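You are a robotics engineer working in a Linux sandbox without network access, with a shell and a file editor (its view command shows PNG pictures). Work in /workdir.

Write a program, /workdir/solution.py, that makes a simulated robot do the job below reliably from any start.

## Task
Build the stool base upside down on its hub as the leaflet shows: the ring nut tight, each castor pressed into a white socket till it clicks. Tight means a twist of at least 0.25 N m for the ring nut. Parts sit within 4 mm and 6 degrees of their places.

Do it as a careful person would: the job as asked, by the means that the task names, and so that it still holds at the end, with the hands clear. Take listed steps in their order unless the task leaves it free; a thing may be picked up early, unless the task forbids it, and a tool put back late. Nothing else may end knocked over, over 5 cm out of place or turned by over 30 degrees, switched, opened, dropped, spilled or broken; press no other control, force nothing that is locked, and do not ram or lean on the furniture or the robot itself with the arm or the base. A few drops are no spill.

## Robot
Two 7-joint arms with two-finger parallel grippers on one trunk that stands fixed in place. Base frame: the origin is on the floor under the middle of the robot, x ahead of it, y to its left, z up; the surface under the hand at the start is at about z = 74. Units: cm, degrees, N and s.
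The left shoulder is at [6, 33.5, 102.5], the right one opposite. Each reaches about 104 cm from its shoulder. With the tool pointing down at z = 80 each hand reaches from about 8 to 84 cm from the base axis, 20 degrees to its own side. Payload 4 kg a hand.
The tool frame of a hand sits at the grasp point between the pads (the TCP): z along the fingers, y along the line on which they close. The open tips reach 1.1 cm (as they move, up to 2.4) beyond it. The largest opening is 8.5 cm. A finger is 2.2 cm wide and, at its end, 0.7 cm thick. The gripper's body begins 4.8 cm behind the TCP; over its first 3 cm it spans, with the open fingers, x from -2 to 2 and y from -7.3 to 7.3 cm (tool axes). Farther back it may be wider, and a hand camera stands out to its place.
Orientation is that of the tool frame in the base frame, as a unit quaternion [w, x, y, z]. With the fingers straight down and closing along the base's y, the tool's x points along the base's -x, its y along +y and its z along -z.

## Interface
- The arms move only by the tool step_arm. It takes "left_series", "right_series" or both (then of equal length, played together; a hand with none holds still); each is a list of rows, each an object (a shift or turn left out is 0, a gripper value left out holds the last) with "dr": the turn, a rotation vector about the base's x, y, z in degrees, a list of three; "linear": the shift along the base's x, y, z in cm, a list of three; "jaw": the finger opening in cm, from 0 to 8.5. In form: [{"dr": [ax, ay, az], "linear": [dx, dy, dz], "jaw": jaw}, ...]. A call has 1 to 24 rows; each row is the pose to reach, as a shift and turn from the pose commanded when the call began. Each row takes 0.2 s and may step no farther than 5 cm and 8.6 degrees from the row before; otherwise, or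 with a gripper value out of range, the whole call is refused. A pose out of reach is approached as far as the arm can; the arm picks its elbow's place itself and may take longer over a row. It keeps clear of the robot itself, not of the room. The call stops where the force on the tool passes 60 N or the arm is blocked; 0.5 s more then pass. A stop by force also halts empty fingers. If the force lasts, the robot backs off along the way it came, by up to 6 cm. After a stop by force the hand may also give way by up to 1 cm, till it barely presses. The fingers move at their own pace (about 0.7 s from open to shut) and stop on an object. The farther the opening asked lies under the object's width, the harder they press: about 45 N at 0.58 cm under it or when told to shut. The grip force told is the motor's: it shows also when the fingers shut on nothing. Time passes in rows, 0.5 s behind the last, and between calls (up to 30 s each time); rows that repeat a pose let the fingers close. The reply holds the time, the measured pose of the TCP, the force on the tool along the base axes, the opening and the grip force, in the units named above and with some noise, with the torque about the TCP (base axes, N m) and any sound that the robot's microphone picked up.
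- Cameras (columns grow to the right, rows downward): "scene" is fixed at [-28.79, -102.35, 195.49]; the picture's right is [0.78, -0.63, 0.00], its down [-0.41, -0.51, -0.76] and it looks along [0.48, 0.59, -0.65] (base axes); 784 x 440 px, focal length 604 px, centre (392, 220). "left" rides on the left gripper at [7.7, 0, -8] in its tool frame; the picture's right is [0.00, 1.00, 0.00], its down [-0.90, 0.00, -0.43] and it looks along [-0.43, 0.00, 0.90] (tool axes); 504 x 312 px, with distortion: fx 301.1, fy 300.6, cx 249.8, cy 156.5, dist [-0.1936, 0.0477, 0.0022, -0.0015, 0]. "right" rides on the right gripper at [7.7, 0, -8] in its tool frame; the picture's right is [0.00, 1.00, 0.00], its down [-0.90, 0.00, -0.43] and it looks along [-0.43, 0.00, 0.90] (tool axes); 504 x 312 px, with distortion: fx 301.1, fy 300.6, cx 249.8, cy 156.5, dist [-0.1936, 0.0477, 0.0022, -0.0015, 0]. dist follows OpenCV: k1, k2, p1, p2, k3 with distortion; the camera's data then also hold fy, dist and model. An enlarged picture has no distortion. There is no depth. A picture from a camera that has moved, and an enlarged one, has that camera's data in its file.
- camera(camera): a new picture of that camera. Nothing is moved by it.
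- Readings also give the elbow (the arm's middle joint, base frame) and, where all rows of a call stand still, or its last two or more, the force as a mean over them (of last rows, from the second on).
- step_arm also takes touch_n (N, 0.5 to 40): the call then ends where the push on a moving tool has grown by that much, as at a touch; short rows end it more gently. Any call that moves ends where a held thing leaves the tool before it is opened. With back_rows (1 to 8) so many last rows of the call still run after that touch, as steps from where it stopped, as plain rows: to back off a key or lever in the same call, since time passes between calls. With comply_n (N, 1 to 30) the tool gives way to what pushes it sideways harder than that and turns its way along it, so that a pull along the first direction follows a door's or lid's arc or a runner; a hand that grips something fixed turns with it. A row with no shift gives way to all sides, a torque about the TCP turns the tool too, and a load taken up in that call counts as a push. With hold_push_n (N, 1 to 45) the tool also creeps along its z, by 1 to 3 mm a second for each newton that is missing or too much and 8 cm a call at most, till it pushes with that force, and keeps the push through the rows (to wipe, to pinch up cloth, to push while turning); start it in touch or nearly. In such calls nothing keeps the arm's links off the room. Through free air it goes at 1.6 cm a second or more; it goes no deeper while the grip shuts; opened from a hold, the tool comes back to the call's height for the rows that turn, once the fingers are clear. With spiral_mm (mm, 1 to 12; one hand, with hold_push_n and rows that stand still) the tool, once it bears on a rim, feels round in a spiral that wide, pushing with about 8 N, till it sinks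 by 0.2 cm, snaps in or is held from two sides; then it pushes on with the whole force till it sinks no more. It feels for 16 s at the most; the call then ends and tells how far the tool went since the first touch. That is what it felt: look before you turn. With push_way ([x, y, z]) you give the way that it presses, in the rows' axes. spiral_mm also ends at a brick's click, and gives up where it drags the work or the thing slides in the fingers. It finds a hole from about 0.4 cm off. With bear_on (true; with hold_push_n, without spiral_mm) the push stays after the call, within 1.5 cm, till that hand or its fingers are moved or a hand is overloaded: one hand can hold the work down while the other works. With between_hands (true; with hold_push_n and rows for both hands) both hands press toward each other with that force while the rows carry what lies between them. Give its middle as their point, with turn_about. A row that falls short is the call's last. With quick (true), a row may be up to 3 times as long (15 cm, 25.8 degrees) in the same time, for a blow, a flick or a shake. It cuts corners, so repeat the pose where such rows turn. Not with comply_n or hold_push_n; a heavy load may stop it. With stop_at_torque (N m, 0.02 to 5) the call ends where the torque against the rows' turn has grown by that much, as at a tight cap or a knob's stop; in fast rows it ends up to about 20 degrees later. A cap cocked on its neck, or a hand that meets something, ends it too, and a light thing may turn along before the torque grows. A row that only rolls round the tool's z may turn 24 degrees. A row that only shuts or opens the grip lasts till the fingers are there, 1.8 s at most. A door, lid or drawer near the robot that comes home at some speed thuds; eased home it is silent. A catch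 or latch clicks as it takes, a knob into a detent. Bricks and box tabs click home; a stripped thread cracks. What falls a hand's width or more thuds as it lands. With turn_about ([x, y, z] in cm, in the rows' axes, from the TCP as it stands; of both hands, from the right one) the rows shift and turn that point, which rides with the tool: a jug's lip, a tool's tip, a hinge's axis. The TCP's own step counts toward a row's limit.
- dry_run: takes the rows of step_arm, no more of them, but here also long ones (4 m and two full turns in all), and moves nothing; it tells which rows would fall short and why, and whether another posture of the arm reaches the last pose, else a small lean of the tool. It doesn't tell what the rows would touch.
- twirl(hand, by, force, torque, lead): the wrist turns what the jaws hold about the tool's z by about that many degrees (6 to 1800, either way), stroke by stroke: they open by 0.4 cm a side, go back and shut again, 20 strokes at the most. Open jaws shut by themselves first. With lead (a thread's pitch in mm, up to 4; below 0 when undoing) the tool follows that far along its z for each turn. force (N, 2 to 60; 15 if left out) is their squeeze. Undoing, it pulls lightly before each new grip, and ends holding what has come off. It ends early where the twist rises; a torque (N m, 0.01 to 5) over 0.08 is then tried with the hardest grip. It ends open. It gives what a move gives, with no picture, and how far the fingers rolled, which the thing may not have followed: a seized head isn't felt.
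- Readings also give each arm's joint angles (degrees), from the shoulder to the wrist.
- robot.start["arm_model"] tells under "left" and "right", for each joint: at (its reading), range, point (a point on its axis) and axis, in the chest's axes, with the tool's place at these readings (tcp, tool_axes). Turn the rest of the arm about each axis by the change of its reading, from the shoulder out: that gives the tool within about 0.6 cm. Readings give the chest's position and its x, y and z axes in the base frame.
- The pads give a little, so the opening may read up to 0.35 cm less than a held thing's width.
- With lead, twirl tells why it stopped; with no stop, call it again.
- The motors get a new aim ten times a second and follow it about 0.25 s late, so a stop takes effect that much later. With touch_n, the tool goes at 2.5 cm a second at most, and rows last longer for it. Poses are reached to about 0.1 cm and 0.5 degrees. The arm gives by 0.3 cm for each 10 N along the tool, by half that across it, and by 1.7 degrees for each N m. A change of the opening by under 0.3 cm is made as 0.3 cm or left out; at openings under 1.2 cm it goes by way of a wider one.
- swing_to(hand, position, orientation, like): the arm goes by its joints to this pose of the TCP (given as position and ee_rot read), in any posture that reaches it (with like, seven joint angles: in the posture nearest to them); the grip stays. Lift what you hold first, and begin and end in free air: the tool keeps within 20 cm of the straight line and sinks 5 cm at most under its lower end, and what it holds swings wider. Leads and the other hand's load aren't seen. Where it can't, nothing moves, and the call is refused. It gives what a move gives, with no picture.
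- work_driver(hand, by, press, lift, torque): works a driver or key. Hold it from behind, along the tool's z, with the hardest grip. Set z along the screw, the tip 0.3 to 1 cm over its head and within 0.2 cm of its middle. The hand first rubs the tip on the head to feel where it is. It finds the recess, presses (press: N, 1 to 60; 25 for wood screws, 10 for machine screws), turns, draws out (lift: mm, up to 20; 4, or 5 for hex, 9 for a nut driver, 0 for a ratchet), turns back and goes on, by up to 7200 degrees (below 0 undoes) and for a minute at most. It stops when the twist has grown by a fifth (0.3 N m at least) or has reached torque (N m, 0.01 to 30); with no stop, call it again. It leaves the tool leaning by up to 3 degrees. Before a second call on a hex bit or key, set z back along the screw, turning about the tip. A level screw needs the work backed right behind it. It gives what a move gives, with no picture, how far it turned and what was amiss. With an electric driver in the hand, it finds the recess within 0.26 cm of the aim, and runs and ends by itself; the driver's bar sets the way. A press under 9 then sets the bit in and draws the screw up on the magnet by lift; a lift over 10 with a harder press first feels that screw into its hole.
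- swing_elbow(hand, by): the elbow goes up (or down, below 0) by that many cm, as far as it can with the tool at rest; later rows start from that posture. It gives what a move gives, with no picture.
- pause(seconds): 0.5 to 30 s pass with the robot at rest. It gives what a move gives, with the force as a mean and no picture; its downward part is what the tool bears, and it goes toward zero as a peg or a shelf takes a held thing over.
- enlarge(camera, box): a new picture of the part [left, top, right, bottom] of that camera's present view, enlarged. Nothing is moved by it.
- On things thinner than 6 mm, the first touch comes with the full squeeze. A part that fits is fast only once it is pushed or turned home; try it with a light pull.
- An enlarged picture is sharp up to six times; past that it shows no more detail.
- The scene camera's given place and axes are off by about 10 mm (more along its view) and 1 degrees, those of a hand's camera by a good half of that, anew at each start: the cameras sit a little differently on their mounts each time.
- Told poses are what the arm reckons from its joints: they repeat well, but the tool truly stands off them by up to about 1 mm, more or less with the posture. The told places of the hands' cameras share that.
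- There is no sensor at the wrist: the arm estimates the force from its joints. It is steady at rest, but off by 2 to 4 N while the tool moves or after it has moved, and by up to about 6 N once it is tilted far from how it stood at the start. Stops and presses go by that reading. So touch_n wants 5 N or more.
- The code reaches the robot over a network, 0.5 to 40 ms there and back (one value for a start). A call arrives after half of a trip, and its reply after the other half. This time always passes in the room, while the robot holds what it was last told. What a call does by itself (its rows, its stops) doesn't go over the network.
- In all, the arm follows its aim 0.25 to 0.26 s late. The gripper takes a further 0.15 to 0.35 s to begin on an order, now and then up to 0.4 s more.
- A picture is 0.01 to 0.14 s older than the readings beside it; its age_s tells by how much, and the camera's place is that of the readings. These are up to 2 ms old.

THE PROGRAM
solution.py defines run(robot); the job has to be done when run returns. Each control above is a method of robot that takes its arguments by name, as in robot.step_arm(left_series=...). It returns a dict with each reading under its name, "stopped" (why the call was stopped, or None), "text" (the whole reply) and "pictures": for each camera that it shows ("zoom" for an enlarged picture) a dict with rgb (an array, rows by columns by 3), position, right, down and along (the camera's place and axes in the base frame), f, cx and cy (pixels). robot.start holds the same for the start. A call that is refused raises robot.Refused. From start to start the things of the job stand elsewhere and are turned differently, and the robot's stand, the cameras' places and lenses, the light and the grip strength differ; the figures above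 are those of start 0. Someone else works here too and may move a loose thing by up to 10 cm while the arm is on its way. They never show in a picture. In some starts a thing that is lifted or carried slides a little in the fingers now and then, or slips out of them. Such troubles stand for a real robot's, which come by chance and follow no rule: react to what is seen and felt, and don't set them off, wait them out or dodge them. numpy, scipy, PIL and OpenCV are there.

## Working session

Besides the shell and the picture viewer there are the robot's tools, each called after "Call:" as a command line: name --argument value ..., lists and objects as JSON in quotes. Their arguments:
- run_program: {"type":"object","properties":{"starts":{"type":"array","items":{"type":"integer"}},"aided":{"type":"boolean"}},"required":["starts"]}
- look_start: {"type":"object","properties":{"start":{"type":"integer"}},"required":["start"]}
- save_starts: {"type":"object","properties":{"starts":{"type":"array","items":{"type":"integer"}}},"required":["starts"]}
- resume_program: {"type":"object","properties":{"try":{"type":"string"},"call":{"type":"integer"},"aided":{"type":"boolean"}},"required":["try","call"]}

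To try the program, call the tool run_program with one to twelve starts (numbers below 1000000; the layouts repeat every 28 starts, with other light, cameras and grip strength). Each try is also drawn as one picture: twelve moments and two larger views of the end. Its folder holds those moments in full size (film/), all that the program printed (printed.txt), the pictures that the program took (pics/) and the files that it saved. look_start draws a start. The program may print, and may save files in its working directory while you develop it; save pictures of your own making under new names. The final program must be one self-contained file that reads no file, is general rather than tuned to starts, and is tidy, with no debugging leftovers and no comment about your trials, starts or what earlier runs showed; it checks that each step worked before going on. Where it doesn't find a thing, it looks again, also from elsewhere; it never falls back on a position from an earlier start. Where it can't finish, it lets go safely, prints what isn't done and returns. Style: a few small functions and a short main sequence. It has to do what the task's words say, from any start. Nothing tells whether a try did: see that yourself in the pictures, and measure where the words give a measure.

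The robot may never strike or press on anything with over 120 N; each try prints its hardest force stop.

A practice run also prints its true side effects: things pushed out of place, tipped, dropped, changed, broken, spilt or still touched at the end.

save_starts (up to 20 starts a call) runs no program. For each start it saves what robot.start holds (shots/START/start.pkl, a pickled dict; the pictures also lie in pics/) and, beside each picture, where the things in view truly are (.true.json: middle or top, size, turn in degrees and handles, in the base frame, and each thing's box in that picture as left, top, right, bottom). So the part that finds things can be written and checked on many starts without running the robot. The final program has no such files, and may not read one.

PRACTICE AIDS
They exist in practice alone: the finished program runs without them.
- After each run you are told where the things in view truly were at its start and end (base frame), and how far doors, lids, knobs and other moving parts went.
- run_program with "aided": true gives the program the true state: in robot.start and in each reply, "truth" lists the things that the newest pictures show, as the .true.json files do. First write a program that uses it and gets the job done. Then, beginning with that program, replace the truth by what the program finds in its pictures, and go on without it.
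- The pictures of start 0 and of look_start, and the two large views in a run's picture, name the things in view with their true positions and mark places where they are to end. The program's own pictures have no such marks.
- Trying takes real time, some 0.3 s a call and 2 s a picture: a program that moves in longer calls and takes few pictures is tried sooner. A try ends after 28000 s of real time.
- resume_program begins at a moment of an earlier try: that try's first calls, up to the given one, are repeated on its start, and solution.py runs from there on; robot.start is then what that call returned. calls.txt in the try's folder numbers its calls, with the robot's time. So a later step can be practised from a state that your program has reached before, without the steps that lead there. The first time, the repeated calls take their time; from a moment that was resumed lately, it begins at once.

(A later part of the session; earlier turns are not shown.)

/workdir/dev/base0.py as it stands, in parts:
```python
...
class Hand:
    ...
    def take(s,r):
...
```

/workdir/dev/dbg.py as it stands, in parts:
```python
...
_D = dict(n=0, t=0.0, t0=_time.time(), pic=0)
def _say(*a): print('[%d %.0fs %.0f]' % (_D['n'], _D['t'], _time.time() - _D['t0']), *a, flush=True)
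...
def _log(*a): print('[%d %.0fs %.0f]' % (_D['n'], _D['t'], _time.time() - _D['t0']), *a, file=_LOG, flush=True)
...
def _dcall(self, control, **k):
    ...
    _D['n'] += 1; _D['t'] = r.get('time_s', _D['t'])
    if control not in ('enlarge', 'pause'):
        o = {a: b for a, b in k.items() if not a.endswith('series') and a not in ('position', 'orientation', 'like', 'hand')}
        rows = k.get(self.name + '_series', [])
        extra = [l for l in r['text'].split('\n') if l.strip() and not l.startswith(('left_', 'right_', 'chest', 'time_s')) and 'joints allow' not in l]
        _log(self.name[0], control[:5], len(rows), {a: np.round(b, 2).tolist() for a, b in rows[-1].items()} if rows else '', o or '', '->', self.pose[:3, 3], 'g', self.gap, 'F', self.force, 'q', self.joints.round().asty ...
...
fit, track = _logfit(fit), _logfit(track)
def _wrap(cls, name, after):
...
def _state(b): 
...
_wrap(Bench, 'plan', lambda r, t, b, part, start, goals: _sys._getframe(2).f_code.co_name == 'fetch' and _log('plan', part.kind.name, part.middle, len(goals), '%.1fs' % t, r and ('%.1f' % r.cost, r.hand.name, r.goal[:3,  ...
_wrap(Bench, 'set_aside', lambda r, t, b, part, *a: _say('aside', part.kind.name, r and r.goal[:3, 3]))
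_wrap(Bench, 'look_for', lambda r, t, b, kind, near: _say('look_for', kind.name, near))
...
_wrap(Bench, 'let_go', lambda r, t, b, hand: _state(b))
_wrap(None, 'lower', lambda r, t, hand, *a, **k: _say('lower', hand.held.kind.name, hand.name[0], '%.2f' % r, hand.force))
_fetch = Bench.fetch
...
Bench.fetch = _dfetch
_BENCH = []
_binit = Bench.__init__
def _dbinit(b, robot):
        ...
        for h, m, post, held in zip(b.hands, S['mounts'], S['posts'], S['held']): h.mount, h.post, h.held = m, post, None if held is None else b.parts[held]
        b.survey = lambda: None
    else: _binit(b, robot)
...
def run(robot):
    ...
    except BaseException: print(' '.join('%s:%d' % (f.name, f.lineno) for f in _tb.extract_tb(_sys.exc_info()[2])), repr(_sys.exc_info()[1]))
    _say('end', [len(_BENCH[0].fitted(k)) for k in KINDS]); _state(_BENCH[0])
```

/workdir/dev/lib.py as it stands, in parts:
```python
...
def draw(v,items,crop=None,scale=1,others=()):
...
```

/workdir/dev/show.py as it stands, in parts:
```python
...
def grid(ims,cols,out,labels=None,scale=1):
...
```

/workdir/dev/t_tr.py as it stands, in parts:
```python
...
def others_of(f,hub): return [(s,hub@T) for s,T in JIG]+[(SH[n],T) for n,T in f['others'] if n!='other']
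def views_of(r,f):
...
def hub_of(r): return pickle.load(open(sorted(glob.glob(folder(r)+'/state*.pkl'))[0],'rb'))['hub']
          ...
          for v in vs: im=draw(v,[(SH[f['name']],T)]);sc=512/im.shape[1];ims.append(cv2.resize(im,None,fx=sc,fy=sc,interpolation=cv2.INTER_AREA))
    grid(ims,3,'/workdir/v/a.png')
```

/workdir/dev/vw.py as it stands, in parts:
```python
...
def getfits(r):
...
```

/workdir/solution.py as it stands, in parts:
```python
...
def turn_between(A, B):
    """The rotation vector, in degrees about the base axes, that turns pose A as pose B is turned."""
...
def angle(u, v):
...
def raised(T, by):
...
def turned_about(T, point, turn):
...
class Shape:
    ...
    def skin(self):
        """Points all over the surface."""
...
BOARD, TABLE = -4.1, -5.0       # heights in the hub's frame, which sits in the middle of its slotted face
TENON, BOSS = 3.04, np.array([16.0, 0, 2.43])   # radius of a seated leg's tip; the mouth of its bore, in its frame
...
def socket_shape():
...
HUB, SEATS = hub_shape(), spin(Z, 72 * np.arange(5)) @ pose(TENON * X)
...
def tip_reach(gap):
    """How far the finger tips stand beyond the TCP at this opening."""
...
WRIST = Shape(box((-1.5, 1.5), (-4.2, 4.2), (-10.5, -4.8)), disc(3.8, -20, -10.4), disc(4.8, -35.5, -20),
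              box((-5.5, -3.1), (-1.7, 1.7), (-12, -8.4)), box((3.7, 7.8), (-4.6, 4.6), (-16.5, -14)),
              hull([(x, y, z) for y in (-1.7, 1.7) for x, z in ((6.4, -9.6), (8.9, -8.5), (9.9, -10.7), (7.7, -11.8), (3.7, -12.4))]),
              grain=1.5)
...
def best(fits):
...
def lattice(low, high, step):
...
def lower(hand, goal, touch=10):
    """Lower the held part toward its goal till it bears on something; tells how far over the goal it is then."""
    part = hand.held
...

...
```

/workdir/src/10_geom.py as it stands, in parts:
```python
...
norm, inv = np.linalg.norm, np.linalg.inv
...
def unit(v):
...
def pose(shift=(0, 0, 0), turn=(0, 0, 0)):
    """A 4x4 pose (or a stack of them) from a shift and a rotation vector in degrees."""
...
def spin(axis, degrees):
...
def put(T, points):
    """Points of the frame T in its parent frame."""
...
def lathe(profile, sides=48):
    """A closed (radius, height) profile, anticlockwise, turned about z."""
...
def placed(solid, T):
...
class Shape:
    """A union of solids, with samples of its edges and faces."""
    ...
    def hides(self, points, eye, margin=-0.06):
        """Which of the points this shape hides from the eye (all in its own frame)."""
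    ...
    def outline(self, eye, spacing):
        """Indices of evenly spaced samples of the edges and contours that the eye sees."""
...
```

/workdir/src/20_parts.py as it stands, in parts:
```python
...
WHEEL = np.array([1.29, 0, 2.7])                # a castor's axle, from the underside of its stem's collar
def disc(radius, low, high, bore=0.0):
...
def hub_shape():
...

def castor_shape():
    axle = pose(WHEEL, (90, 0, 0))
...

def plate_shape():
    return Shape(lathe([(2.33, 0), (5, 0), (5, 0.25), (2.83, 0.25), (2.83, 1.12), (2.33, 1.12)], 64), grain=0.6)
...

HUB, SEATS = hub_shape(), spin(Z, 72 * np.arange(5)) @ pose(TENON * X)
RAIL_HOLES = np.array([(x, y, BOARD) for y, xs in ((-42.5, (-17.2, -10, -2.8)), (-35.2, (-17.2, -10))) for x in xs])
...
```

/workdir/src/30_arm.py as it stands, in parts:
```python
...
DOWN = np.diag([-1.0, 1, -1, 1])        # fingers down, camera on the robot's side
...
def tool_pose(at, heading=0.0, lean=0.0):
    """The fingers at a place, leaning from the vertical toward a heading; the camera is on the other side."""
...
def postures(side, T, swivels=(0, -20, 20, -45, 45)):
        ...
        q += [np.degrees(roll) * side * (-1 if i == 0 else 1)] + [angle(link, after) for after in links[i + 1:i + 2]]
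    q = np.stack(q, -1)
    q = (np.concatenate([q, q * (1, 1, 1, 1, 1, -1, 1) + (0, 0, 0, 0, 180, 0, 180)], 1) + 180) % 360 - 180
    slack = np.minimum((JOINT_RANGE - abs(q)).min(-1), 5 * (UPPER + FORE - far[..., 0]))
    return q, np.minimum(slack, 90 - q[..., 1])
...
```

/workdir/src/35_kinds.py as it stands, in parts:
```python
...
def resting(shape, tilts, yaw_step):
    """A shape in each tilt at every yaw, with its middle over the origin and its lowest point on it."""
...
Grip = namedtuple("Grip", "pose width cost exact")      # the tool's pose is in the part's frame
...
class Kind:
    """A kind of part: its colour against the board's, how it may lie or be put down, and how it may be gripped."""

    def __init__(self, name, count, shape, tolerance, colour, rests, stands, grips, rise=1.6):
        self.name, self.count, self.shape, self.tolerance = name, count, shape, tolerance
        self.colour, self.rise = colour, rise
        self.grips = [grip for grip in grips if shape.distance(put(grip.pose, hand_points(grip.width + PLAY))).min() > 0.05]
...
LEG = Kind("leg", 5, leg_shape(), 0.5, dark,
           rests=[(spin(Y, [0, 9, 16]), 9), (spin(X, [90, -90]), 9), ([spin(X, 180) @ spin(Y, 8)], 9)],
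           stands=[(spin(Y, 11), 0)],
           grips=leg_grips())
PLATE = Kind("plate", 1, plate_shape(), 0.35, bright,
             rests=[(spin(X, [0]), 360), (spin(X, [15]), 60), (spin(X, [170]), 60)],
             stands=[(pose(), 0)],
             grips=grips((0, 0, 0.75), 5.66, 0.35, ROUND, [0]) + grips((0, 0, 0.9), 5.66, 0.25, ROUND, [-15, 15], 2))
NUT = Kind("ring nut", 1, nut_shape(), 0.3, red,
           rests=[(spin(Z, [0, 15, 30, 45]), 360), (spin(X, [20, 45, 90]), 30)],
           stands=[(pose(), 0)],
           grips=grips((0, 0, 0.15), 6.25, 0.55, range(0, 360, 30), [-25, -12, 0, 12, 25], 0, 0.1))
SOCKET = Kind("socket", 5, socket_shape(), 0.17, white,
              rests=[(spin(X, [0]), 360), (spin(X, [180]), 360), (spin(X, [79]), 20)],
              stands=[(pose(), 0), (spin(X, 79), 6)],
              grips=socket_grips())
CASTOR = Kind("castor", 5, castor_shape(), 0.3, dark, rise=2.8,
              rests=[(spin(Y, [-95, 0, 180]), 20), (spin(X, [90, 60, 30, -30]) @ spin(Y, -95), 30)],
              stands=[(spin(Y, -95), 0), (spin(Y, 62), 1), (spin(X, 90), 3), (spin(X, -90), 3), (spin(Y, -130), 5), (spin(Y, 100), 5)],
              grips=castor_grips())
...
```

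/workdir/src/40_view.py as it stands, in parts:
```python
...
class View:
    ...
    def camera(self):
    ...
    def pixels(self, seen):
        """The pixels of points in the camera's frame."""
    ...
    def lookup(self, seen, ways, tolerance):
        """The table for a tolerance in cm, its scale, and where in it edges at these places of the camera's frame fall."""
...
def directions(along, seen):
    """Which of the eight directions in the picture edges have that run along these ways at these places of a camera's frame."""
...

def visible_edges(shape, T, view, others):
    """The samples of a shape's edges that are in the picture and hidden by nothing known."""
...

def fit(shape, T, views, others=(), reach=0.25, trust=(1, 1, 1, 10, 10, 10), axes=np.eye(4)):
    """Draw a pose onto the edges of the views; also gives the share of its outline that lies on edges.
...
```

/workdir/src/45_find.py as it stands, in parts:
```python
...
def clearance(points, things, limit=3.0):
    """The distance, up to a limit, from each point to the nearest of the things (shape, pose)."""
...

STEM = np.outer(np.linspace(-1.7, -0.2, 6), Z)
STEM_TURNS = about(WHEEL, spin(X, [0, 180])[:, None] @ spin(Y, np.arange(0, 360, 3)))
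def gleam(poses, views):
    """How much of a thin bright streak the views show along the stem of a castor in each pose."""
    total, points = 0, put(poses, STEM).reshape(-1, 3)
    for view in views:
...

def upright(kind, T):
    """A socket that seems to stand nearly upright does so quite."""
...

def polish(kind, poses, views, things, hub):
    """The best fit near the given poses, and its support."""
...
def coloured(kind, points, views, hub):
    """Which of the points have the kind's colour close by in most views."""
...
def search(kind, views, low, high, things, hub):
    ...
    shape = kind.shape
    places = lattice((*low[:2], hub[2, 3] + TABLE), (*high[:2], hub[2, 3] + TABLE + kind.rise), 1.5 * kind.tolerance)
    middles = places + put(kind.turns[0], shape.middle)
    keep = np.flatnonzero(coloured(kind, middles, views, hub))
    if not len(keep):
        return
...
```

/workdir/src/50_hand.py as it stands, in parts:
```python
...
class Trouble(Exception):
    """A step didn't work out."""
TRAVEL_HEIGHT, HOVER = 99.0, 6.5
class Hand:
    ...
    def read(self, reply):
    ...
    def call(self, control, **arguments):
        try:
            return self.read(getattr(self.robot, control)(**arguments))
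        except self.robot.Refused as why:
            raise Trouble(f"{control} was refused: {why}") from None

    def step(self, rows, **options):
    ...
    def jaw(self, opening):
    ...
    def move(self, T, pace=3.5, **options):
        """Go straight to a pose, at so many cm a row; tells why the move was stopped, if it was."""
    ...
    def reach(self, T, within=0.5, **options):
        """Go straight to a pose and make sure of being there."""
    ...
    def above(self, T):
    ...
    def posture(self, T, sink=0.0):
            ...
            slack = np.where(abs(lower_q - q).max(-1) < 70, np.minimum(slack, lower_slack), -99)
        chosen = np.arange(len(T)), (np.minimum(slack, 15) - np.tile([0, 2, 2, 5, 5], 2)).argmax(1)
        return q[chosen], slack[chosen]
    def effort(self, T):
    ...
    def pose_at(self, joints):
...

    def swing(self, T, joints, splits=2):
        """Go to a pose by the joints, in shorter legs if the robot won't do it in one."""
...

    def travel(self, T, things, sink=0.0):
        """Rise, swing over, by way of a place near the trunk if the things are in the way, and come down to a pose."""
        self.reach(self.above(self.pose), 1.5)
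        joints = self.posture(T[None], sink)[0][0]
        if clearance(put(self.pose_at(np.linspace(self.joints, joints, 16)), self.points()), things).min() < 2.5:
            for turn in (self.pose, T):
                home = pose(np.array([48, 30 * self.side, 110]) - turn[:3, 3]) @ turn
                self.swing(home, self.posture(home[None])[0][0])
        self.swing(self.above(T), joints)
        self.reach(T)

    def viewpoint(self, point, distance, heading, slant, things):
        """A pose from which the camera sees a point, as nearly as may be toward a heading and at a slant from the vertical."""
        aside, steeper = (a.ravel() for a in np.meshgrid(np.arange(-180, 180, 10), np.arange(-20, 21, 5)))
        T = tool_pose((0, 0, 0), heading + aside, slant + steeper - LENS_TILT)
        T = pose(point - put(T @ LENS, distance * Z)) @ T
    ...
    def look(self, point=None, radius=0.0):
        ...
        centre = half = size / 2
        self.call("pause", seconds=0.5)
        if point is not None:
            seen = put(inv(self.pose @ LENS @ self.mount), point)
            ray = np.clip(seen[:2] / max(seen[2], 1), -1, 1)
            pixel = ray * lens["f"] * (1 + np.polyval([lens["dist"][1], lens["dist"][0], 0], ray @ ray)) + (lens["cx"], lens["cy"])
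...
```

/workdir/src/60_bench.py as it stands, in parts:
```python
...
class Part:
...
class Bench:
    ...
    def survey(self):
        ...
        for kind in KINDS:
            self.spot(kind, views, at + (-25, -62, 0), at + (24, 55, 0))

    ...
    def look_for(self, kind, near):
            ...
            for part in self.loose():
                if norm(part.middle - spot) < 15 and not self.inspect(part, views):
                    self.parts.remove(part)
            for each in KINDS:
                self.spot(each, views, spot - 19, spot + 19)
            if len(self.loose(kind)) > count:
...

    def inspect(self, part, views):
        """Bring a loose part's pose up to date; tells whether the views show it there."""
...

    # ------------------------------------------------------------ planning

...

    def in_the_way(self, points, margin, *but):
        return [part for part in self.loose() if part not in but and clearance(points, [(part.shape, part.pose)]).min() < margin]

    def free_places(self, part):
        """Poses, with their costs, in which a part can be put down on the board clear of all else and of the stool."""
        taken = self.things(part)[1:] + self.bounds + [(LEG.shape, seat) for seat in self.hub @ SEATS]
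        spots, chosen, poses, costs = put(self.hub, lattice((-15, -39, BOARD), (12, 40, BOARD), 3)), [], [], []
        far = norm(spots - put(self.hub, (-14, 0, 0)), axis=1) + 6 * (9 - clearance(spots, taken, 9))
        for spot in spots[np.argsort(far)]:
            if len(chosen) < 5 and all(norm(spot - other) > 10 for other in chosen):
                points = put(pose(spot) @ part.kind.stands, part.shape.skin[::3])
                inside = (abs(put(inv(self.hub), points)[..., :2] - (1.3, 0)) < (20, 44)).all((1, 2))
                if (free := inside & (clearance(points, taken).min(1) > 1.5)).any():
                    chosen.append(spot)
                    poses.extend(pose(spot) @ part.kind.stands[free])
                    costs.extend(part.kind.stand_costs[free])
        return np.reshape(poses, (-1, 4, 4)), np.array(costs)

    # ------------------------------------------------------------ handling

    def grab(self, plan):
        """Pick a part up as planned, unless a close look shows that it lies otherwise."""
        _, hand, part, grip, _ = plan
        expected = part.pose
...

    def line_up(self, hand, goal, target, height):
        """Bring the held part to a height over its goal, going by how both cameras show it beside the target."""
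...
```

Call:
run_program --starts '[2]' --aided true

```text
start 2: the program ran to its end; ended at 179 s after 92 calls; force stops 1, the hardest at 108 N; side effects: star kit is still touched; picture: runs/020_start2/film.png
truly, at the start (base frame, cm): stool leg middle [50.6, 30.2, 76.8], turned 86.0 degrees; white socket middle [59.8, -34.9, 76.1], turned -95.0 degrees; stool leg middle [56.3, 34.8, 77.8], turned 90.0 degrees; white socket middle [63.7, -34.8, 76.1], turned -73.0 degrees; stool leg middle [62.4, 34.8, 77.8], turned 90.0 degrees; white socket middle [82.2, -34.6, 76.1], turned 33.0 degrees; stool leg middle [68.5, 34.8, 77.8], turned 90.0 degrees; white socket middle [47.9, -45.6, 75.2], turned -170.0 degrees; stool leg middle [83.0, 29.7, 76.8], turned 120.0 degrees; white socket middle [72.4, -48.9, 75.2], turned 168.0 degrees; clamp plate middle [50.3, -19.0, 75.4], turned -83.0 degrees; stool castor middle [61.1, -12.5, 76.9], turned -32.0 degrees; stool castor middle [53.1, -34.8, 77.8], turned 126.0 degrees; stool castor middle [58.1, -48.1, 76.0], turned -3.0 degrees; stool castor middle [65.6, -29.2, 76.9], turned 108.0 degrees; stool castor middle [77.7, -47.7, 76.0], turned 71.0 degrees
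truly, at the end (base frame, cm): stool leg middle [50.6, 30.2, 76.8], turned 86.0 degrees; white socket middle [59.9, -34.9, 76.1], turned -95.0 degrees; stool leg middle [56.3, 34.8, 77.8], turned 90.0 degrees; white socket middle [63.7, -34.8, 76.1], turned -73.0 degrees; stool leg middle [62.4, 34.8, 77.8], turned 90.0 degrees; white socket middle [82.2, -34.6, 76.1], turned 33.0 degrees; stool leg middle [68.5, 34.8, 77.8], turned 90.0 degrees; white socket middle [47.9, -45.6, 75.2], turned -170.0 degrees; stool leg middle [83.0, 29.7, 76.8], turned 120.0 degrees; white socket middle [72.4, -48.9, 75.2], turned 168.0 degrees; clamp plate middle [50.3, -19.0, 75.4], turned -83.0 degrees; stool castor middle [61.1, -12.5, 76.9], turned -32.0 degrees; stool castor middle [53.1, -34.8, 77.8], turned 126.0 degrees; stool castor middle [58.1, -48.1, 76.0], turned -3.0 degrees; stool castor middle [65.6, -29.3, 76.9], turned 108.0 degrees; stool castor middle [77.7, -47.7, 76.0], turned 71.0 degrees
--- 0 35 [0.81]
0.5 [ 0.02 -0.04 -0.22] [-1.7  0.7  3.1] []
1.0 [ 0.02 -0.05 -0.22] [-5.2  2.1  7.9] []
1.5 [ 0.02 -0.04 -0.22] [-8.4  3.4 13.1] []
2.0 [ 0.01 -0.04 -0.23] [-11.4   4.6  17.8] []
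2.5 [ 0.01 -0.04 -0.23] [-14.7   5.9  23.1] []
3.0 [ 0.11 -0.07 -0.24] [-16.2   6.3  27.1] []
3.5 [ 0.37 -0.18 -0.25] [-13.1   6.3  29.7] []
4.0 [ 0.6  -0.28 -0.22] [-2.1  0.9  1.5] ['stopped in row 2 (left hand): the arm was blocked; the commanded pose is now the measured ']
hold [ 0.83 -0.35 -0.22] [-1.8  0.1  3.1] ['stopped in row 20 (left hand): the arm was blocked; the commanded pose is now the measured']
--- 0 55 [2.53]
0.5 [ 0.03  0.   -0.2 ] [-1.4  1.1  3.5] []
1.0 [ 0.02  0.   -0.2 ] [-4.7  2.3  8.8] []
1.5 [ 0.01  0.01 -0.21] [-7.4  3.6 13.8] []
2.0 [ 0.    0.01 -0.22] [-10.2   4.5  18.8] []
2.5 [ 0.12 -0.04 -0.23] [-8.4  3.8 21.4] []
3.0 [ 0.28 -0.12 -0.26] [-10.3   4.8  26.5] []
3.5 [ 0.3  -0.12 -0.27] [-11.7   4.5  31.8] []
4.0 [ 0.33 -0.12 -0.27] [-12.9   4.9  36.6] []
4.5 [ 0.4  -0.12 -0.26] [-2.   2.7  2.2] ['stopped in row 2 (left hand): the arm was blocked; the commanded pose is now the measured ']
hold [ 0.5  -0.2  -0.29] [-0.7 -0.8  2. ] ['stopped in row 20 (left hand): the arm was blocked; the commanded pose is now the measured']
--- 1 5 [1.]
0.5 [ 0.03  0.01 -0.18] [0.  0.2 3.2] []
1.0 [ 0.04  0.   -0.18] [-3.2  1.1 10.3] []
1.5 [ 0.04  0.   -0.19] [-6.2  1.9 16.7] []
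2.0 [ 0.08 -0.01 -0.19] [-6.9  1.9 23. ] []
2.5 [ 0.08 -0.02 -0.19] [-10.4   3.   29.3] []
3.0 [ 0.09 -0.02 -0.19] [-13.1   3.7  35.7] []
3.5 [ 0.09 -0.02 -0.2 ] [-16.1   4.2  42.2] []
4.0 [ 0.09 -0.02 -0.2 ] [-18.8   5.   48.6] []
4.5 [ 0.47 -0.14 -0.91] [-1.9  1.4  2.4] ['stopped in row 2 (left hand): the force on the tool passed its limit at 108 N (the reading']
hold [ 0.15 -0.07 -0.21] [-18.4   5.5  46.5] []
--- 2 50 [1.37]
0.5 [ 0.09  0.06 -0.13] [-1.1  0.4  6.9] []
1.0 [ 0.21  0.11 -0.24] [-1.3  1.  14.4] []
1.5 [ 0.24  0.13 -0.27] [-3.   2.7 21.9] []
2.0 [ 0.29  0.19 -0.34] [-3.5  2.9 31.3] []
2.5 [ 0.3   0.19 -0.35] [-5.6  4.6 39.1] []
3.0 [ 0.3   0.19 -0.36] [-8.4  5.  49.3] []
hold [ 0.2   0.09 -0.32] [-7.   5.  44.1] []
[92 179s 233] end [0, 0, 0, 0, 0]
```

```bash
cd /workdir
grep -a "108" runs/020_start2/log.txt | cut -c150-700
python3 - <<'E'
p='src/20_parts.py'; s=open(p).read()
old=s[s.index("def castor_shape"):s.index("def plate_shape")]
new='''def castor_solids():
    """The wheels, and the neck and stem."""
    axle = pose(WHEEL, (90, 0, 0))
    tyre = lathe([(1.55, 0.71), (2.0, 0.71), (2.0, 1.93), (1.83, 2.1), (1.55, 2.1)])
    stem = lathe([(0, -1.9), (0.37, -1.9), (0.52, -1.6), (0.52, 0), (0.9, 0), (0.9, 0.32), (0, 0.32)])
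    return ([placed(tyre, axle), placed(tyre, axle @ spin(X, 180)), placed(disc(1.56, -2.13, 2.13), axle), placed(disc(1.8, -0.8, 0.8), axle)],
            [disc(0.71, 0.3, 2.9), stem])


'''
s=s.replace(old,new)
s=s.replace("HUB, SEATS = hub_shape()","WHEELS, STEM = (Shape(*solids) for solids in castor_solids())\nHUB, SEATS = hub_shape()")
open(p,'w').write(s)
p='src/35_kinds.py'; s=open(p).read()
s=s.replace('Kind("castor", 5, castor_shape(), 0.3','Kind("castor", 5, Shape(*sum(castor_solids(), []), grain=0.5, middle=WHEEL), 0.3')
open(p,'w').write(s)
p='src/45_find.py'; s=open(p).read()
s=s.replace("STEM = np.outer","STEM_LINE = np.outer").replace("put(poses, STEM)","put(poses, STEM_LINE)")
s=s.replace('''def upright(''','''def stem_evidence(poses, views, things):
    """For a castor in each pose, how many cm of the outline of its stem the views show, less those they belie."""
    evidence = np.zeros(len(poses))
    for view in views:
        others = in_line(view, put(poses[0], WHEEL), 5, things) + [(WHEELS, poses[0])]
        for i, T in enumerate(poses):
            if len(edges := visible_edges(STEM, T, view, others, 0.15)):
                M = inv(view.camera) @ T
                seen = put(M, edges[:, :3])
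                table, _, index = view.lookup(seen[None], directions(edges[:, 3:6] @ M[:3, :3].T, seen), 0.12)
                evidence[i] += 0.15 * (table.take(index) - 0.12).sum()
    return evidence


def upright(''')
open(p,'w').write(s)
p='src/40_view.py'; s=open(p).read()
old=s[s.index("def visible_edges"):s.index("def fit(")]
new='''def in_line(view, point, radius, things):
    """Those of the things that may hide a ball round a point."""
    eye = view.camera[:3, 3]
    middles = np.reshape([put(T, shape.middle) for shape, T in things], (-1, 3)) - eye
    along = np.clip(middles @ unit(point - eye), 0, norm(point - eye))
    return [thing for thing, off in zip(things, norm(middles - np.outer(along, unit(point - eye)), axis=1)) if off < radius + thing[0].radius]


def visible_edges(shape, T, view, others, spacing=None):
    """The samples of a shape's edges that are in the picture and hidden by nothing known."""
    eye = view.camera[:3, 3]
    local_eye = put(inv(T), eye)
    edges = shape.edges[shape.outline(local_eye, spacing or max(3 * norm(local_eye - shape.middle) / view.f, shape.radius / 45))]
    u, v = np.clip(view.pixels(put(inv(view.camera) @ T, edges[:, :3])), 0, view.size - 1).astype(int).T
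    edges = edges[view.shown[v, u] > 0]
    for other, place in [] if others is None else in_line(view, put(T, shape.middle), shape.radius, [*view.screens, *others]):
        edges = edges[~other.hides(put(inv(place) @ T, edges[:, :3]), put(inv(place), eye), 0.05)]
    return edges


'''
s=s.replace(old,new)
open(p,'w').write(s)
E
cd dev; cat > t_stem.py <<'E'
from t_tr import *
r=sys.argv[1];F=getfits(r);hub=hub_of(r);ims=[];labs=[];seen=set()
for f in F:
    if f['name']=='castor' and f['n'] not in seen:
        seen.add(f['n']);vs=views_of(r,f);t=time.time();poses=(f['T']@STEM_TURNS).reshape(-1,4,4)
        e=stem_evidence(poses,vs,others_of(f,hub));i=e.argmax()
        far=norm(put(poses,-Z)-put(poses[i],-Z),axis=1)>1.2
        print(f['n'],f['who'],'now %.2f best %.2f at %d/%d; rival %.2f; other side %.2f'%(e[0],e[i],i//120,i%120*3,e[far].max(),e.reshape(2,-1)[1-i//120].max()),'%.1fs'%(time.time()-t))
        for v in vs:
            im=draw(v,[(STEM,poses[i])],(put(f['T'],WHEEL),5.5),others=[(WHEELS,f['T'])]);ims.append(cv2.resize(im,(300,300),interpolation=cv2.INTER_AREA));labs.append(f['n'])
grid(ims,5,'/workdir/v/a.png',labs)
E
python3 t_stem.py 018
```

```text
ped in row 2 (left hand): the force on the tool passed its limit at 108 N (the readings are from after the stop); the commanded pose is now the measured one
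, the hardest at 108 N
hardest at 108 N

 the hardest at 108 N
  stops so far: 5, the hardest at 108 N | stopped in row 7 (left hand): the force on the tool changed by as much as was asked; the commanded pose now lies on the row's line, as far along as the tool got
ardest at 108 N
rdest at 108 N
 5, the hardest at 108 N
 hardest at 108 N
 the hardest at 108 N

5, the hardest at 108 N
ops so far: 5, the hardest at 108 N | stopped in row 6 (left hand): the force on the tool changed by as much as was asked; the commanded pose now lies on the row's line, as far along as the tool got
est at 108 N






: 5, the hardest at 108 N
rdest at 108 N

 the hardest at 108 N
tops so far: 5, the hardest at 108 N | stopped in row 6 (left hand): the force on the tool changed by as much as was asked; the commanded pose now lies on the row's line, as far along as the tool got
est at 108 N
st at 108 N
, the hardest at 108 N
663 inspect now 0.00 best 0.13 at 1/132; rival 0.08; other side 0.06 0.6s
678 line_up now -0.67 best 0.91 at 1/120; rival -0.07; other side -0.07 1.7s
686 line_up now -0.58 best 0.96 at 1/117; rival -0.17; other side 0.07 1.7s
700 fit_castor now 0.29 best 1.17 at 0/12; rival 0.51; other side -0.05 1.5s
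709 inspect now 0.55 best 0.55 at 0/0; rival 0.00; other side 0.00 0.9s
735 line_up now 0.48 best 0.48 at 0/0; rival 0.05; other side 0.05 1.8s
746 line_up now 0.82 best 0.82 at 0/0; rival 0.02; other side 0.02 1.7s
759 fit_castor now 0.00 best 0.84 at 0/345; rival 0.51; other side 0.51 1.3s
768 inspect now 0.29 best 0.57 at 0/3; rival 0.19; other side 0.19 0.7s
788 inspect now 0.52 best 0.52 at 0/0; rival 0.08; other side 0.07 1.0s
```

View /workdir/v/a.png

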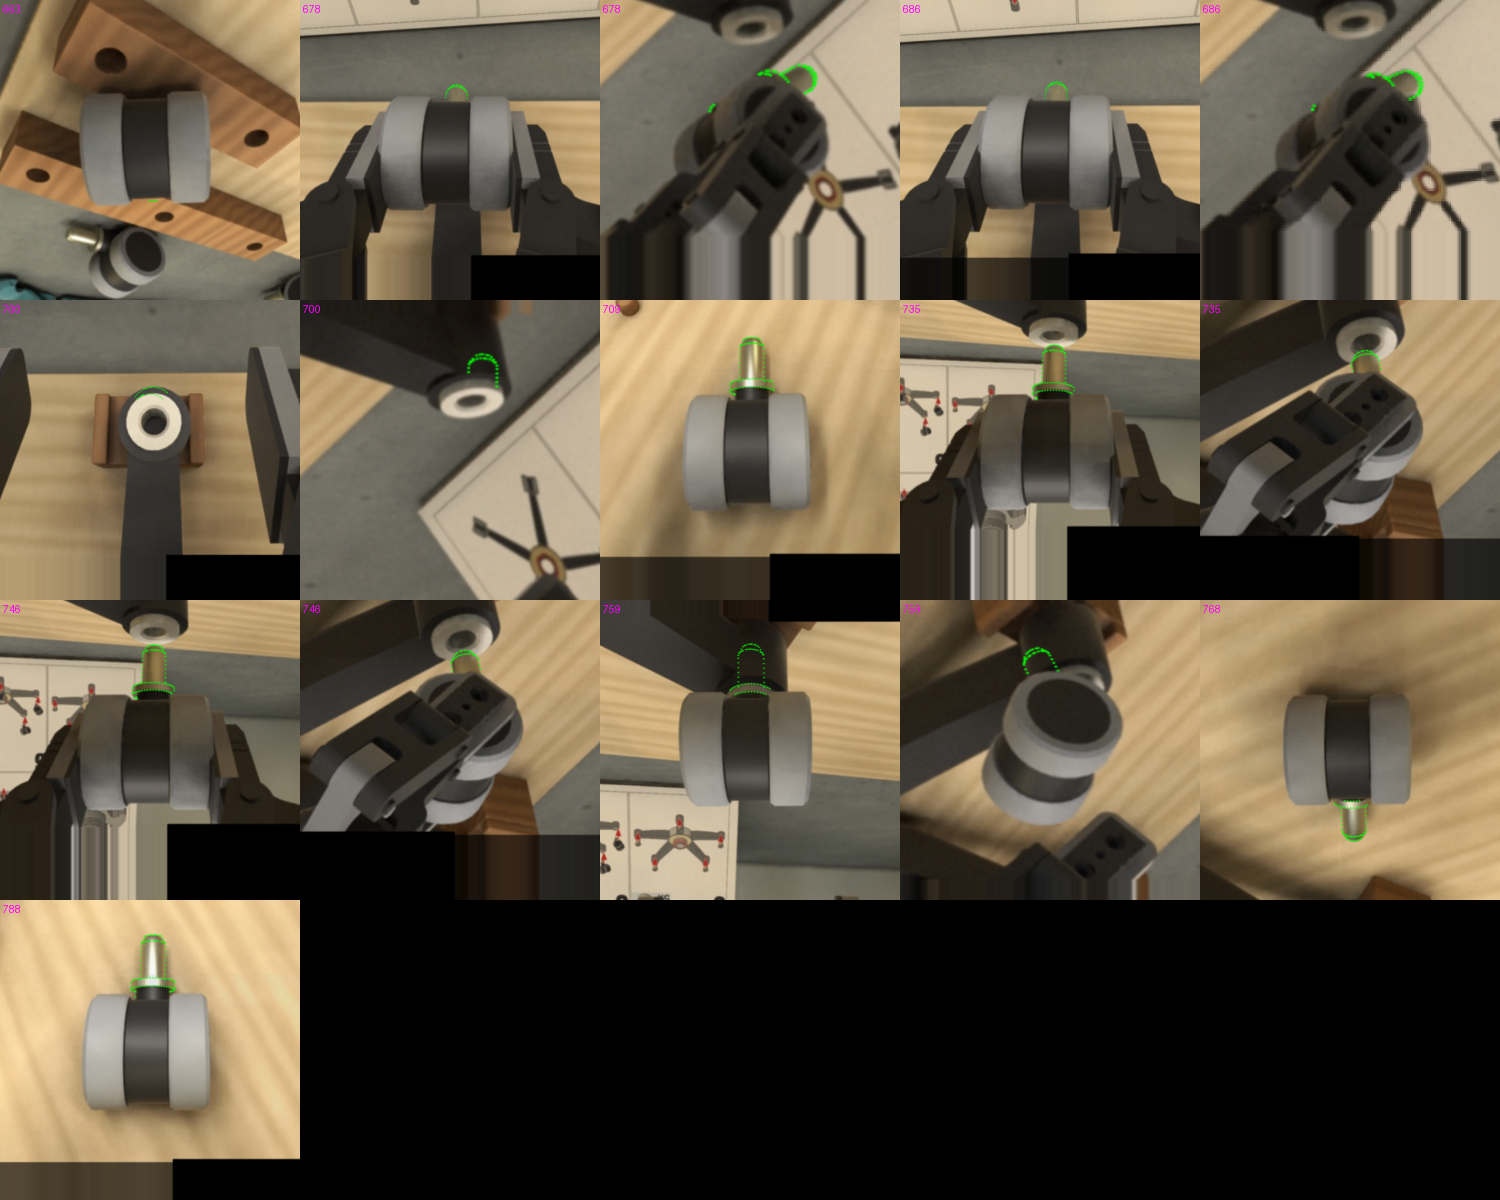

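```bash
cd /workdir && python3 - <<'E'
p='src/60_bench.py'; s=open(p).read()
old=s[s.index("    def inspect(self"):s.index("    # ------------------------------------------------------------ planning")]
new='''    def sight(self, hand, point, radius):
        """Close views of a point from the working hand, and from the other one at its post."""
        views = [hand.look(point, radius), self.other(hand).look(point, radius)]
        views[1].screens += [*views[0].screens, (WRIST, hand.pose)]
        return views

    def inspect(self, part, views, least=0.55):
        """Bring a part's pose up to date; tells whether the views show it there."""
        things = self.things(part)
        T, support = track(part.shape, upright(part.kind, part.pose), views, things, part.kind.trust)
        if part.kind is CASTOR and not part.fitted and support > least:
            T, _ = with_stem(T, views, things, (0.1, 0.1, 0.1, 2, 2, 2))
        if support > least:
            part.pose = T
        return support > least

    def register(self, target, views, held):
        """Bring the target's pose up to date, unless it is the hub, and shift the views so that each shows it there."""
        things = [thing for thing in self.things() if thing[1] is not target.pose] + [held]
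        if target.shape is not HUB:
            T, support = track(target.shape, target.pose, views, things, (0.35, 0.35, 0.07, 0.1, 0.1, 0.1))
            target.pose = T if support > 0.4 else target.pose
        for view in views:
            T, support = fit(target.shape, target.pose, [view], things, 0.25, (0.15, 0.15, 0.1, 0.1, 0.1, 0.1))
            if support > 0.4:
                view.told = pose((target.pose - T)[:3, 3]) @ view.told

    def in_fingers(self, hand, views):
        """Where the views show the held part, which may have slid or turned between the pads."""
        part, things, trust = hand.held, self.things(), np.array([0.35, 0.15, 0.35, 1.5, 5, 1.5])
        T, pads = hand.pose @ part.in_hand, put(hand.pose, (tip_reach(hand.gap) - 0.6) * Z)
        fits = [track(part.shape, T, views, things, trust, hand.pose)]
        if fits[0][1] < 0.65:
            fits += [track(part.shape, turned_about(T, pads, turn * hand.pose[:3, 1]), views, things, trust * (2, 1, 2, 1, 1, 1), hand.pose)
                     for turn in (-40, -25, -12, 0, 12, 25, 40)]
        T, support = best(fits)
        if support < 0.5:
            raise Trouble(f"the {part.kind.name} can't be made out in the fingers")
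        if part.kind is CASTOR:
            T, seen = with_stem(T, views, things, (0.1, 0.1, 0.1, 2, 2, 2))
            if not seen:
                raise Trouble("the castor's stem can't be made out")
        return T

'''
s=s.replace(old,new)
s=s.replace("not self.inspect(part, views):\n                    self.parts.remove(part)\n            for each","not self.inspect(part, views, 0.45):\n                    self.parts.remove(part)\n            for each")
s=s.replace("self.spot(each, views, spot - 19, spot + 19)","self.spot(each, views, spot - (19, 19, 0), spot + (19, 19, 7.5))")
s=s.replace("self.spot(kind, views, at + (-25, -62, 0), at + (24, 55, 0))","self.spot(kind, views, at + (-25, -62, 0), at + (24, 55, TABLE + kind.rise))")
s=s.replace('''    def in_the_way(self''','''    def handiest(self, hand, goals, goal_costs=0):
        """The goal that the held part is most easily brought to as it is held."""
        pick = 0, hand, Grip(inv(hand.held.in_hand), hand.gap, 0, True)
        if plan := next(self.plans(hand.held, [pick], goals, goal_costs), None):
            return plan.goal
        raise Trouble(f"the {hand.held.kind.name} can't be brought to its place as it is held")

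    def in_the_way(self''')
old=s[s.index("    def line_up(self"):]
new='''    def line_up(self, hand, target, seats, height):
        """Bring the held part to a height over one of its seats in the target's frame, going by both cameras; gives that seat."""
        part, seat = hand.held, None
        for _ in range(7):
            if fresh := seat is None:
                seat = inv(target.pose) @ self.handiest(hand, target.pose @ seats)
                self.go(hand, raised(target.pose @ seat @ inv(part.in_hand), height + 2.5), height + 2.5)
            expected, goal = hand.pose @ part.in_hand, target.pose @ seat
            views = self.sight(hand, (expected + goal)[:3, 3] / 2, min(part.shape.radius, 4.5) + 2 + 1.5 * fresh)
            self.register(target, views, (part.shape, expected))
            T = self.in_fingers(hand, views)
            part.in_hand = inv(hand.pose) @ T
            if norm(turn_between(expected, T)) > 12:
                seat = None
                continue
            if part.kind is not LEG:
                seat = seat @ spin(Z, turn_between(pose(), inv(goal) @ T)[2])
            goal = target.pose @ seat
            hand.reach(raised(goal @ inv(part.in_hand), height), 0.15)
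            if not fresh and norm((T - goal)[:2, 3]) + norm(turn_between(T, goal)) / 10 < 0.3:
                return goal
        raise Trouble(f"the {part.kind.name} couldn't be lined up")

    def recover(self):
        """After a trouble: lift the hands, put down what they still hold, and look for what they have lost."""
        for hand in self.hands:
            hand.call("pause", seconds=1)
            if part := hand.held:
                if hand.gap < 1:
                    self.let_go(hand)
                    self.parts.remove(part)
                    hand.move(raised(hand.pose, 3))
                    self.look_for(part.kind, part.middle)
                else:
                    hand.move(raised(hand.pose, HOVER), 0.5, touch_n=20)
                    self.put_down(hand, self.handiest(hand, *self.free_places(part)))
            elif hand.pose[2, 3] < TRAVEL_HEIGHT - HOVER:
                hand.move(raised(hand.pose, HOVER), 1)
'''
s=s.replace(old,new)
# free places: any way up as a last resort for a held part
old=s[s.index("    def free_places"):s.index("    # ------------------------------------------------------------ handling")]
new='''    def free_places(self, part):
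        """Poses, with their costs, in which a part can be put down on the board clear of all else and of the stool."""
        stands, stand_costs = part.kind.stands, part.kind.stand_costs
        if part.in_hand is not None:
            anyhow = resting(part.shape, [pose(turn=turn_between(pose(), DOWN @ part.in_hand))], 30)
            stands, stand_costs = np.vstack([stands, anyhow]), np.r_[stand_costs, np.full(len(anyhow), 20)]
        taken = self.things(part)[1:] + self.bounds + [(LEG.shape, seat) for seat in self.hub @ SEATS]
        spots, chosen, poses, costs = put(self.hub, lattice((-15, -39, BOARD), (12, 40, BOARD), 3)), [], [], []
        far = norm(spots - put(self.hub, (-14, 0, 0)), axis=1) + 6 * (9 - clearance(spots, taken, 9))
        for spot in spots[np.argsort(far)]:
            if len(chosen) < 5 and all(norm(spot - other) > 10 for other in chosen):
                points = put(pose(spot) @ stands, part.shape.skin[::3])
                inside = (abs(put(inv(self.hub), points)[..., :2] - (1.3, 0)) < (20, 44)).all((1, 2))
                if (free := inside & (clearance(points, taken).min(1) > 1.5)).any():
                    chosen.append(spot)
                    poses.extend(pose(spot) @ stands[free])
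                    costs.extend(stand_costs[free])
        return np.reshape(poses, (-1, 4, 4)), np.array(costs)

'''
s=s.replace(old,new)
open(p,'w').write(s)

p='src/45_find.py'; s=open(p).read()
old=s[s.index("def upright("):s.index("def polish(")]
new='''def with_stem(T, views, things, trust):
    """A castor turned about its axle, or end for end, so that its stem is where close views show it; and whether they do."""
    poses = (T @ STEM_TURNS).reshape(-1, 4, 4)
    evidence = stem_evidence(poses, views, things) - 5 * (clearance(put(poses, STEM_LINE), things, 1).min(1) < 0.2)
    likeliest = evidence.argmax()
    if evidence[likeliest] > max(evidence[0], 0.1) + 0.15:
        return fit(CASTOR.shape, poses[likeliest], views, things, 0.12, trust)[0], evidence[likeliest] > 0.3
    return T, evidence[0] > 0.15


def upright(kind, T):
    """A socket that seems to stand nearly upright does so quite."""
    if kind is SOCKET and abs(T[2, 2]) > 0.9:
        return turned_about(T, put(T, kind.shape.middle), np.degrees(np.cross(T[:3, 2], Z * np.sign(T[2, 2]))))
    return T


'''
s=s.replace(old,new)
old=s[s.index("    places = lattice((*low[:2]"):s.index("    if not len(keep):")]
new='''    places = lattice((*low[:2], hub[2, 3] + TABLE), high, 1.5 * kind.tolerance)
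    middles = places + put(kind.turns[0], shape.middle)
    keep = np.flatnonzero(coloured(kind, middles, views, hub))
    keep = keep[clearance(middles[keep], things, shape.radius + 1) < shape.radius + 0.5] if len(keep) else keep
'''
s=s.replace(old,new)
open(p,'w').write(s)

p='src/35_kinds.py'; s=open(p).read()
s=s.replace("rests, stands, grips, rise=1.6):","rests, stands, grips, rise=1.6, tilt=3, yaw=5):")
s=s.replace("self.colour, self.rise = colour, rise","self.colour, self.rise, self.trust = colour, rise, (0.3, 0.3, 0.12, tilt, tilt, yaw)")
s=s.replace('socket_shape(), 0.17, white,','socket_shape(), 0.17, white, tilt=1.5,')
open(p,'w').write(s)

p='src/50_hand.py'; s=open(p).read()
s=s.replace('''            return self.read(getattr(self.robot, control)(**arguments))
        except self.robot.Refused as why:
            raise Trouble(f"{control} was refused: {why}") from None
''','''            return self.read(getattr(self.robot, control)(**arguments))
        except self.robot.Refused as why:
            raise Trouble(str(why)) from None
''')
s=s.replace("def swing(self, T, joints, splits=2):","def swing(self, T, joints, splits=4):")
old=s[s.index("    def travel(self"):s.index("    def viewpoint")]
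new='''    def travel(self, T, things, sink=0.0):
        """Rise, swing over, with the arm drawn up halfway if the things are in the way, and come down to a pose."""
        self.reach(self.above(self.pose), 1.5)
        joints, routes = self.posture(T[None], sink)[0][0], []
        for lift in (0, 12, 25, 40):
            halfway = (self.joints + joints) / 2 - lift * np.eye(7)[1]
            path = self.pose_at(np.vstack([np.linspace(self.joints, halfway, 9), np.linspace(halfway, joints, 9)])[1:-1])
            routes.append((min(clearance(put(path, self.points()), things).min(), 2.5) - lift / 50, lift, halfway))
        _, lift, halfway = max(routes, key=lambda route: route[0])
        if lift:
            self.swing(self.pose_at(halfway[None])[0], halfway)
        self.swing(self.above(T), joints)
        self.reach(T)

'''
s=s.replace(old,new)
s=s.replace("np.minimum(slack, 15) - np.tile([0, 2, 2, 5, 5], 2)","np.minimum(slack, 15) - (0, 2, 2, 5, 5)")
s=s.replace('''        self.call("pause", seconds=0.5)
''','''        self.call("pause", seconds=0.5)
        if self.held and self.gap < 1:
            raise Trouble(f"the {self.held.kind.name} has slipped out")
''')
open(p,'w').write(s)
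p='src/30_arm.py'; s=open(p).read()
s=s.replace('''    q = np.stack(q, -1)
    q = (np.concatenate([q, q * (1, 1, 1, 1, 1, -1, 1) + (0, 0, 0, 0, 180, 0, 180)], 1) + 180) % 360 - 180
''','''    q = np.stack(q, -1)
''')
open(p,'w').write(s)
E
cat > src/70_job.py <<'E'
# ---------------------------------------------------------------- the job

YAWS = spin(Z, np.arange(0, 360, 15))
NUT_LOOSE, NUT_HOME = 2.73, 2.0     # heights of the ring nut's middle over the hub: on the thread's start, and on the plate
TWIST = 0.5                         # N m


def lower(hand, goal):
    """Lower the held part toward its goal till it bears on something; tells how far over the goal it is then."""
    hand.move(raised(goal @ inv(hand.held.in_hand), -0.25), 0.25, touch_n=10)
    return (hand.pose @ hand.held.in_hand - goal)[2, 3]


def insert(bench, hand, target, seats, height, slack=0.35):
    """Line the held part up and lower it into a seat, feeling round if it bears on the rim; gives that seat."""
    for attempt in range(3):
        goal = bench.line_up(hand, target, seats, height)
        if (left := lower(hand, goal)) > slack and attempt:
            hand.step([{}] * 2, hold_push_n=10, spiral_mm=3, push_way=[0, 0, -1])
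            left = lower(hand, goal)
        if left < slack:
            return goal
        hand.move(raised(hand.pose, height), 0.5, touch_n=20)
    raise Trouble(f"the {hand.held.kind.name} wouldn't go in")


def press(hand):
    """Press the held part straight down, harder and harder till it clicks, and ease off; tells whether it did."""
    rest, sunk, clicked = hand.force, np.zeros(3), False
    while not clicked and sunk[2] > -4.5 and (hand.force - rest)[2] < 46:
        shift = 0.015 * (hand.force - rest) * (1, 1, 0) - 0.3 * Z
        reply = hand.step([{"linear": shift.tolist()}])
        sunk, clicked = sunk + shift, "click" in reply["text"]
        if reply["stopped"]:
            return clicked
    hand.step([{"linear": (-sunk * k / 3).tolist()} for k in (1, 2, 3)])
    return clicked


def leave(bench, hand, goal):
    """Let go, lift the hand, and make sure that the part is seen where it belongs."""
    part = hand.held
    bench.let_go(hand)
    hand.reach(raised(hand.pose, HOVER), pace=2)
    hand.jaw(8.5)
    confirm(bench, hand, part, goal)


def confirm(bench, hand, part, goal):
    part.pose, part.fitted = goal, True
    seen = bench.inspect(part, bench.sight(hand, part.middle, part.shape.radius + 1.5), 0.5)
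    if not seen or norm((part.pose - goal)[:3, 3]) > 0.35 or angle(part.pose[:3, 2], Z) > 5:
        part.fitted = False
        raise Trouble(f"the {part.kind.name} doesn't sit in its place")


def vacant(places, parts):
    return [place for place in places if all(norm((part.pose - place)[:3, 3]) > 2 for part in parts)]


def clear_seats(bench):
    """Move aside what lies where the legs are to go."""
    for _ in range(8):
        blockers = bench.in_the_way(put(bench.hub @ SEATS, LEG.shape.skin), 2, *bench.loose(LEG))
        if not any(bench.set_aside(part) for part in blockers):
            return


def fit_leg(bench):
    clear_seats(bench)
    _, hand, _, _, seat = bench.fetch(LEG, np.array(vacant(bench.hub @ SEATS, bench.fitted(LEG))))
    leave(bench, hand, insert(bench, hand, Thing(HUB, bench.hub), inv(bench.hub) @ seat[None], 4.3))


def lay_plate(bench):
    hand = bench.fetch(PLATE, bench.hub @ YAWS).hand
    leave(bench, hand, insert(bench, hand, Thing(HUB, bench.hub), YAWS, 4))


def start_nut(bench):
    """Lay the ring nut on the thread, unless it is there; gives it."""
    for nut in bench.loose(NUT):
        if norm(nut.middle - put(bench.hub, (NUT_LOOSE + NUT_HOME) / 2 * Z)) < 0.7:
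            return nut
    seats = raised(YAWS, NUT_LOOSE + 0.2)
    _, hand, nut, _, _ = bench.fetch(NUT, bench.hub @ seats)
    leave(bench, hand, raised(insert(bench, hand, Thing(HUB, bench.hub), seats, 2), -0.2))
    nut.fitted = False
    return nut


def screw_nut(bench):
    nut = start_nut(bench)
    grips = tool_pose(put(bench.hub, (NUT_LOOSE + 1.4) * Z), np.arange(0, 360, 30))
    _, hand, T = min(((effort, hand, T) for hand in bench.hands for effort, T in zip(hand.effort(grips), grips)), key=lambda way: way[0])
    bench.go(hand, raised(T, 4), 4)
    hand.jaw(7.6)
    hand.reach(T, 0.15, pace=0.5, touch_n=12)
    tight = "torque" in str(hand.call("twirl", hand=hand.name, by=1800, force=15, torque=TWIST, lead=2.5)["stopped"])
    hand.reach(raised(hand.pose, HOVER), pace=2)
    hand.jaw(8.5)
    seen, _ = track(NUT.shape, nut.pose, bench.sight(hand, nut.middle, 5), bench.things(nut), (0.1, 0.1, 0.4, 2, 2, 20))
    confirm(bench, hand, nut, pose(put(bench.hub, NUT_HOME * Z), turn_between(pose(), seen) * Z))
    if not tight:
        nut.fitted = False
        raise Trouble("the ring nut isn't tight")


def fit_socket(bench):
    legs = [leg for leg in bench.fitted(LEG) if vacant([leg.pose @ pose(BOSS)], bench.fitted(SOCKET))]
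    leg, seats = max(legs, key=lambda leg: leg.middle[0]), pose(BOSS + Z) @ YAWS
    hand = bench.fetch(SOCKET, leg.pose @ seats).hand
    leave(bench, hand, raised(insert(bench, hand, leg, seats, 1.8, 0.45), -1))


def fit_castor(bench):
    sockets = [socket for socket in bench.fitted(SOCKET) if vacant([socket.pose], bench.fitted(CASTOR))]
    socket, seats = max(sockets, key=lambda socket: socket.middle[0]), raised(YAWS, 0.41)
    hand = bench.fetch(CASTOR, socket.pose @ seats).hand
    goal = insert(bench, hand, socket, seats, 2.7, 0.9)
    if not press(hand):
        print("no click")
    leave(bench, hand, goal)


def persist(bench, step):
    """Do a step; after a trouble, sort things out and try again."""
    for attempt in range(8):
        try:
            if attempt:
                bench.recover()
            return step(bench)
        except Trouble as trouble:
            print(f"{step.__name__}: {trouble}")
    raise Trouble(f"{step.__name__} failed time and again")


def run(robot):
    bench = Bench(robot)
    persist(bench, Bench.survey)
    for kind, step in ((LEG, fit_leg), (PLATE, lay_plate), (NUT, screw_nut), (SOCKET, fit_socket), (CASTOR, fit_castor)):
        while len(bench.fitted(kind)) < kind.count:
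            persist(bench, step)
    for hand in bench.hands:
        hand.travel(hand.post, bench.things() + bench.bounds)
E
python3 - <<'E'
p='/workdir/dev/dbg.py'; s=open(p).read()
s=s.replace("_wrap(None, 'lower', lambda r, t, hand, *a, **k: _say(","_wrap(None, 'press', lambda r, t, hand: _say('press', r, _D['F']))\n_wrap(None, 'with_stem', lambda r, t, T, *a: _log('  stem', r[1], turn_between(T, r[0]).round()))\n_wrap(None, 'lower', lambda r, t, hand, *a, **k: (_say if r > 0.35 else _log)(")
s=s.replace("    if control not in ('enlarge', 'pause'):","    if _sys._getframe(2).f_code.co_name == 'press' and len(k.get(self.name + '_series')) == 1: _D['F'] = self.force\n    if control not in ('enlarge', 'pause'):")
s=s.replace("not l.startswith(('left_', 'right_', 'chest', 'time_s')) and 'joints allow' not in l","('click' in l or not l.startswith(('left_', 'right_', 'chest', 'time_s', 'stops so', 'stopped'))) and 'joints allow' not in l] + [str(r['stopped'] or '')[:150]")
s=s.replace("_BENCH = []","_print = print\ndef print(*a, **k):\n    if not k: _print('[%d %.0fs]' % (_D['n'], _D['t']), *a, flush=True); _log('TROUBLE', *a)\n    else: _print(*a, **k)\n_BENCH = []")
s=s.replace("b.survey = lambda: None","Bench.survey = lambda b: None")
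s=s.replace("_say('aside', part.kind.name, r and r.goal[:3, 3])","(_say if r else _log)('aside', part.kind.name, r and r.goal[:3, 3])")
s=s.replace("_state(_BENCH[0])","_state(_BENCH[0]); import resource; _log('cpu', resource.getrusage(0)[:3])")
open(p,'w').write(s)
E
bash build.sh dev/dbg.py; python3 -m pyflakes solution.py 2>&1 | head; free -m
```

```text
ok 3.4s
python3.13: No module named pyflakes
               total        used        free      shared  buff/cache   available
Mem:            3984         358        3546          13         301        3626
Swap:              0           0           0
```

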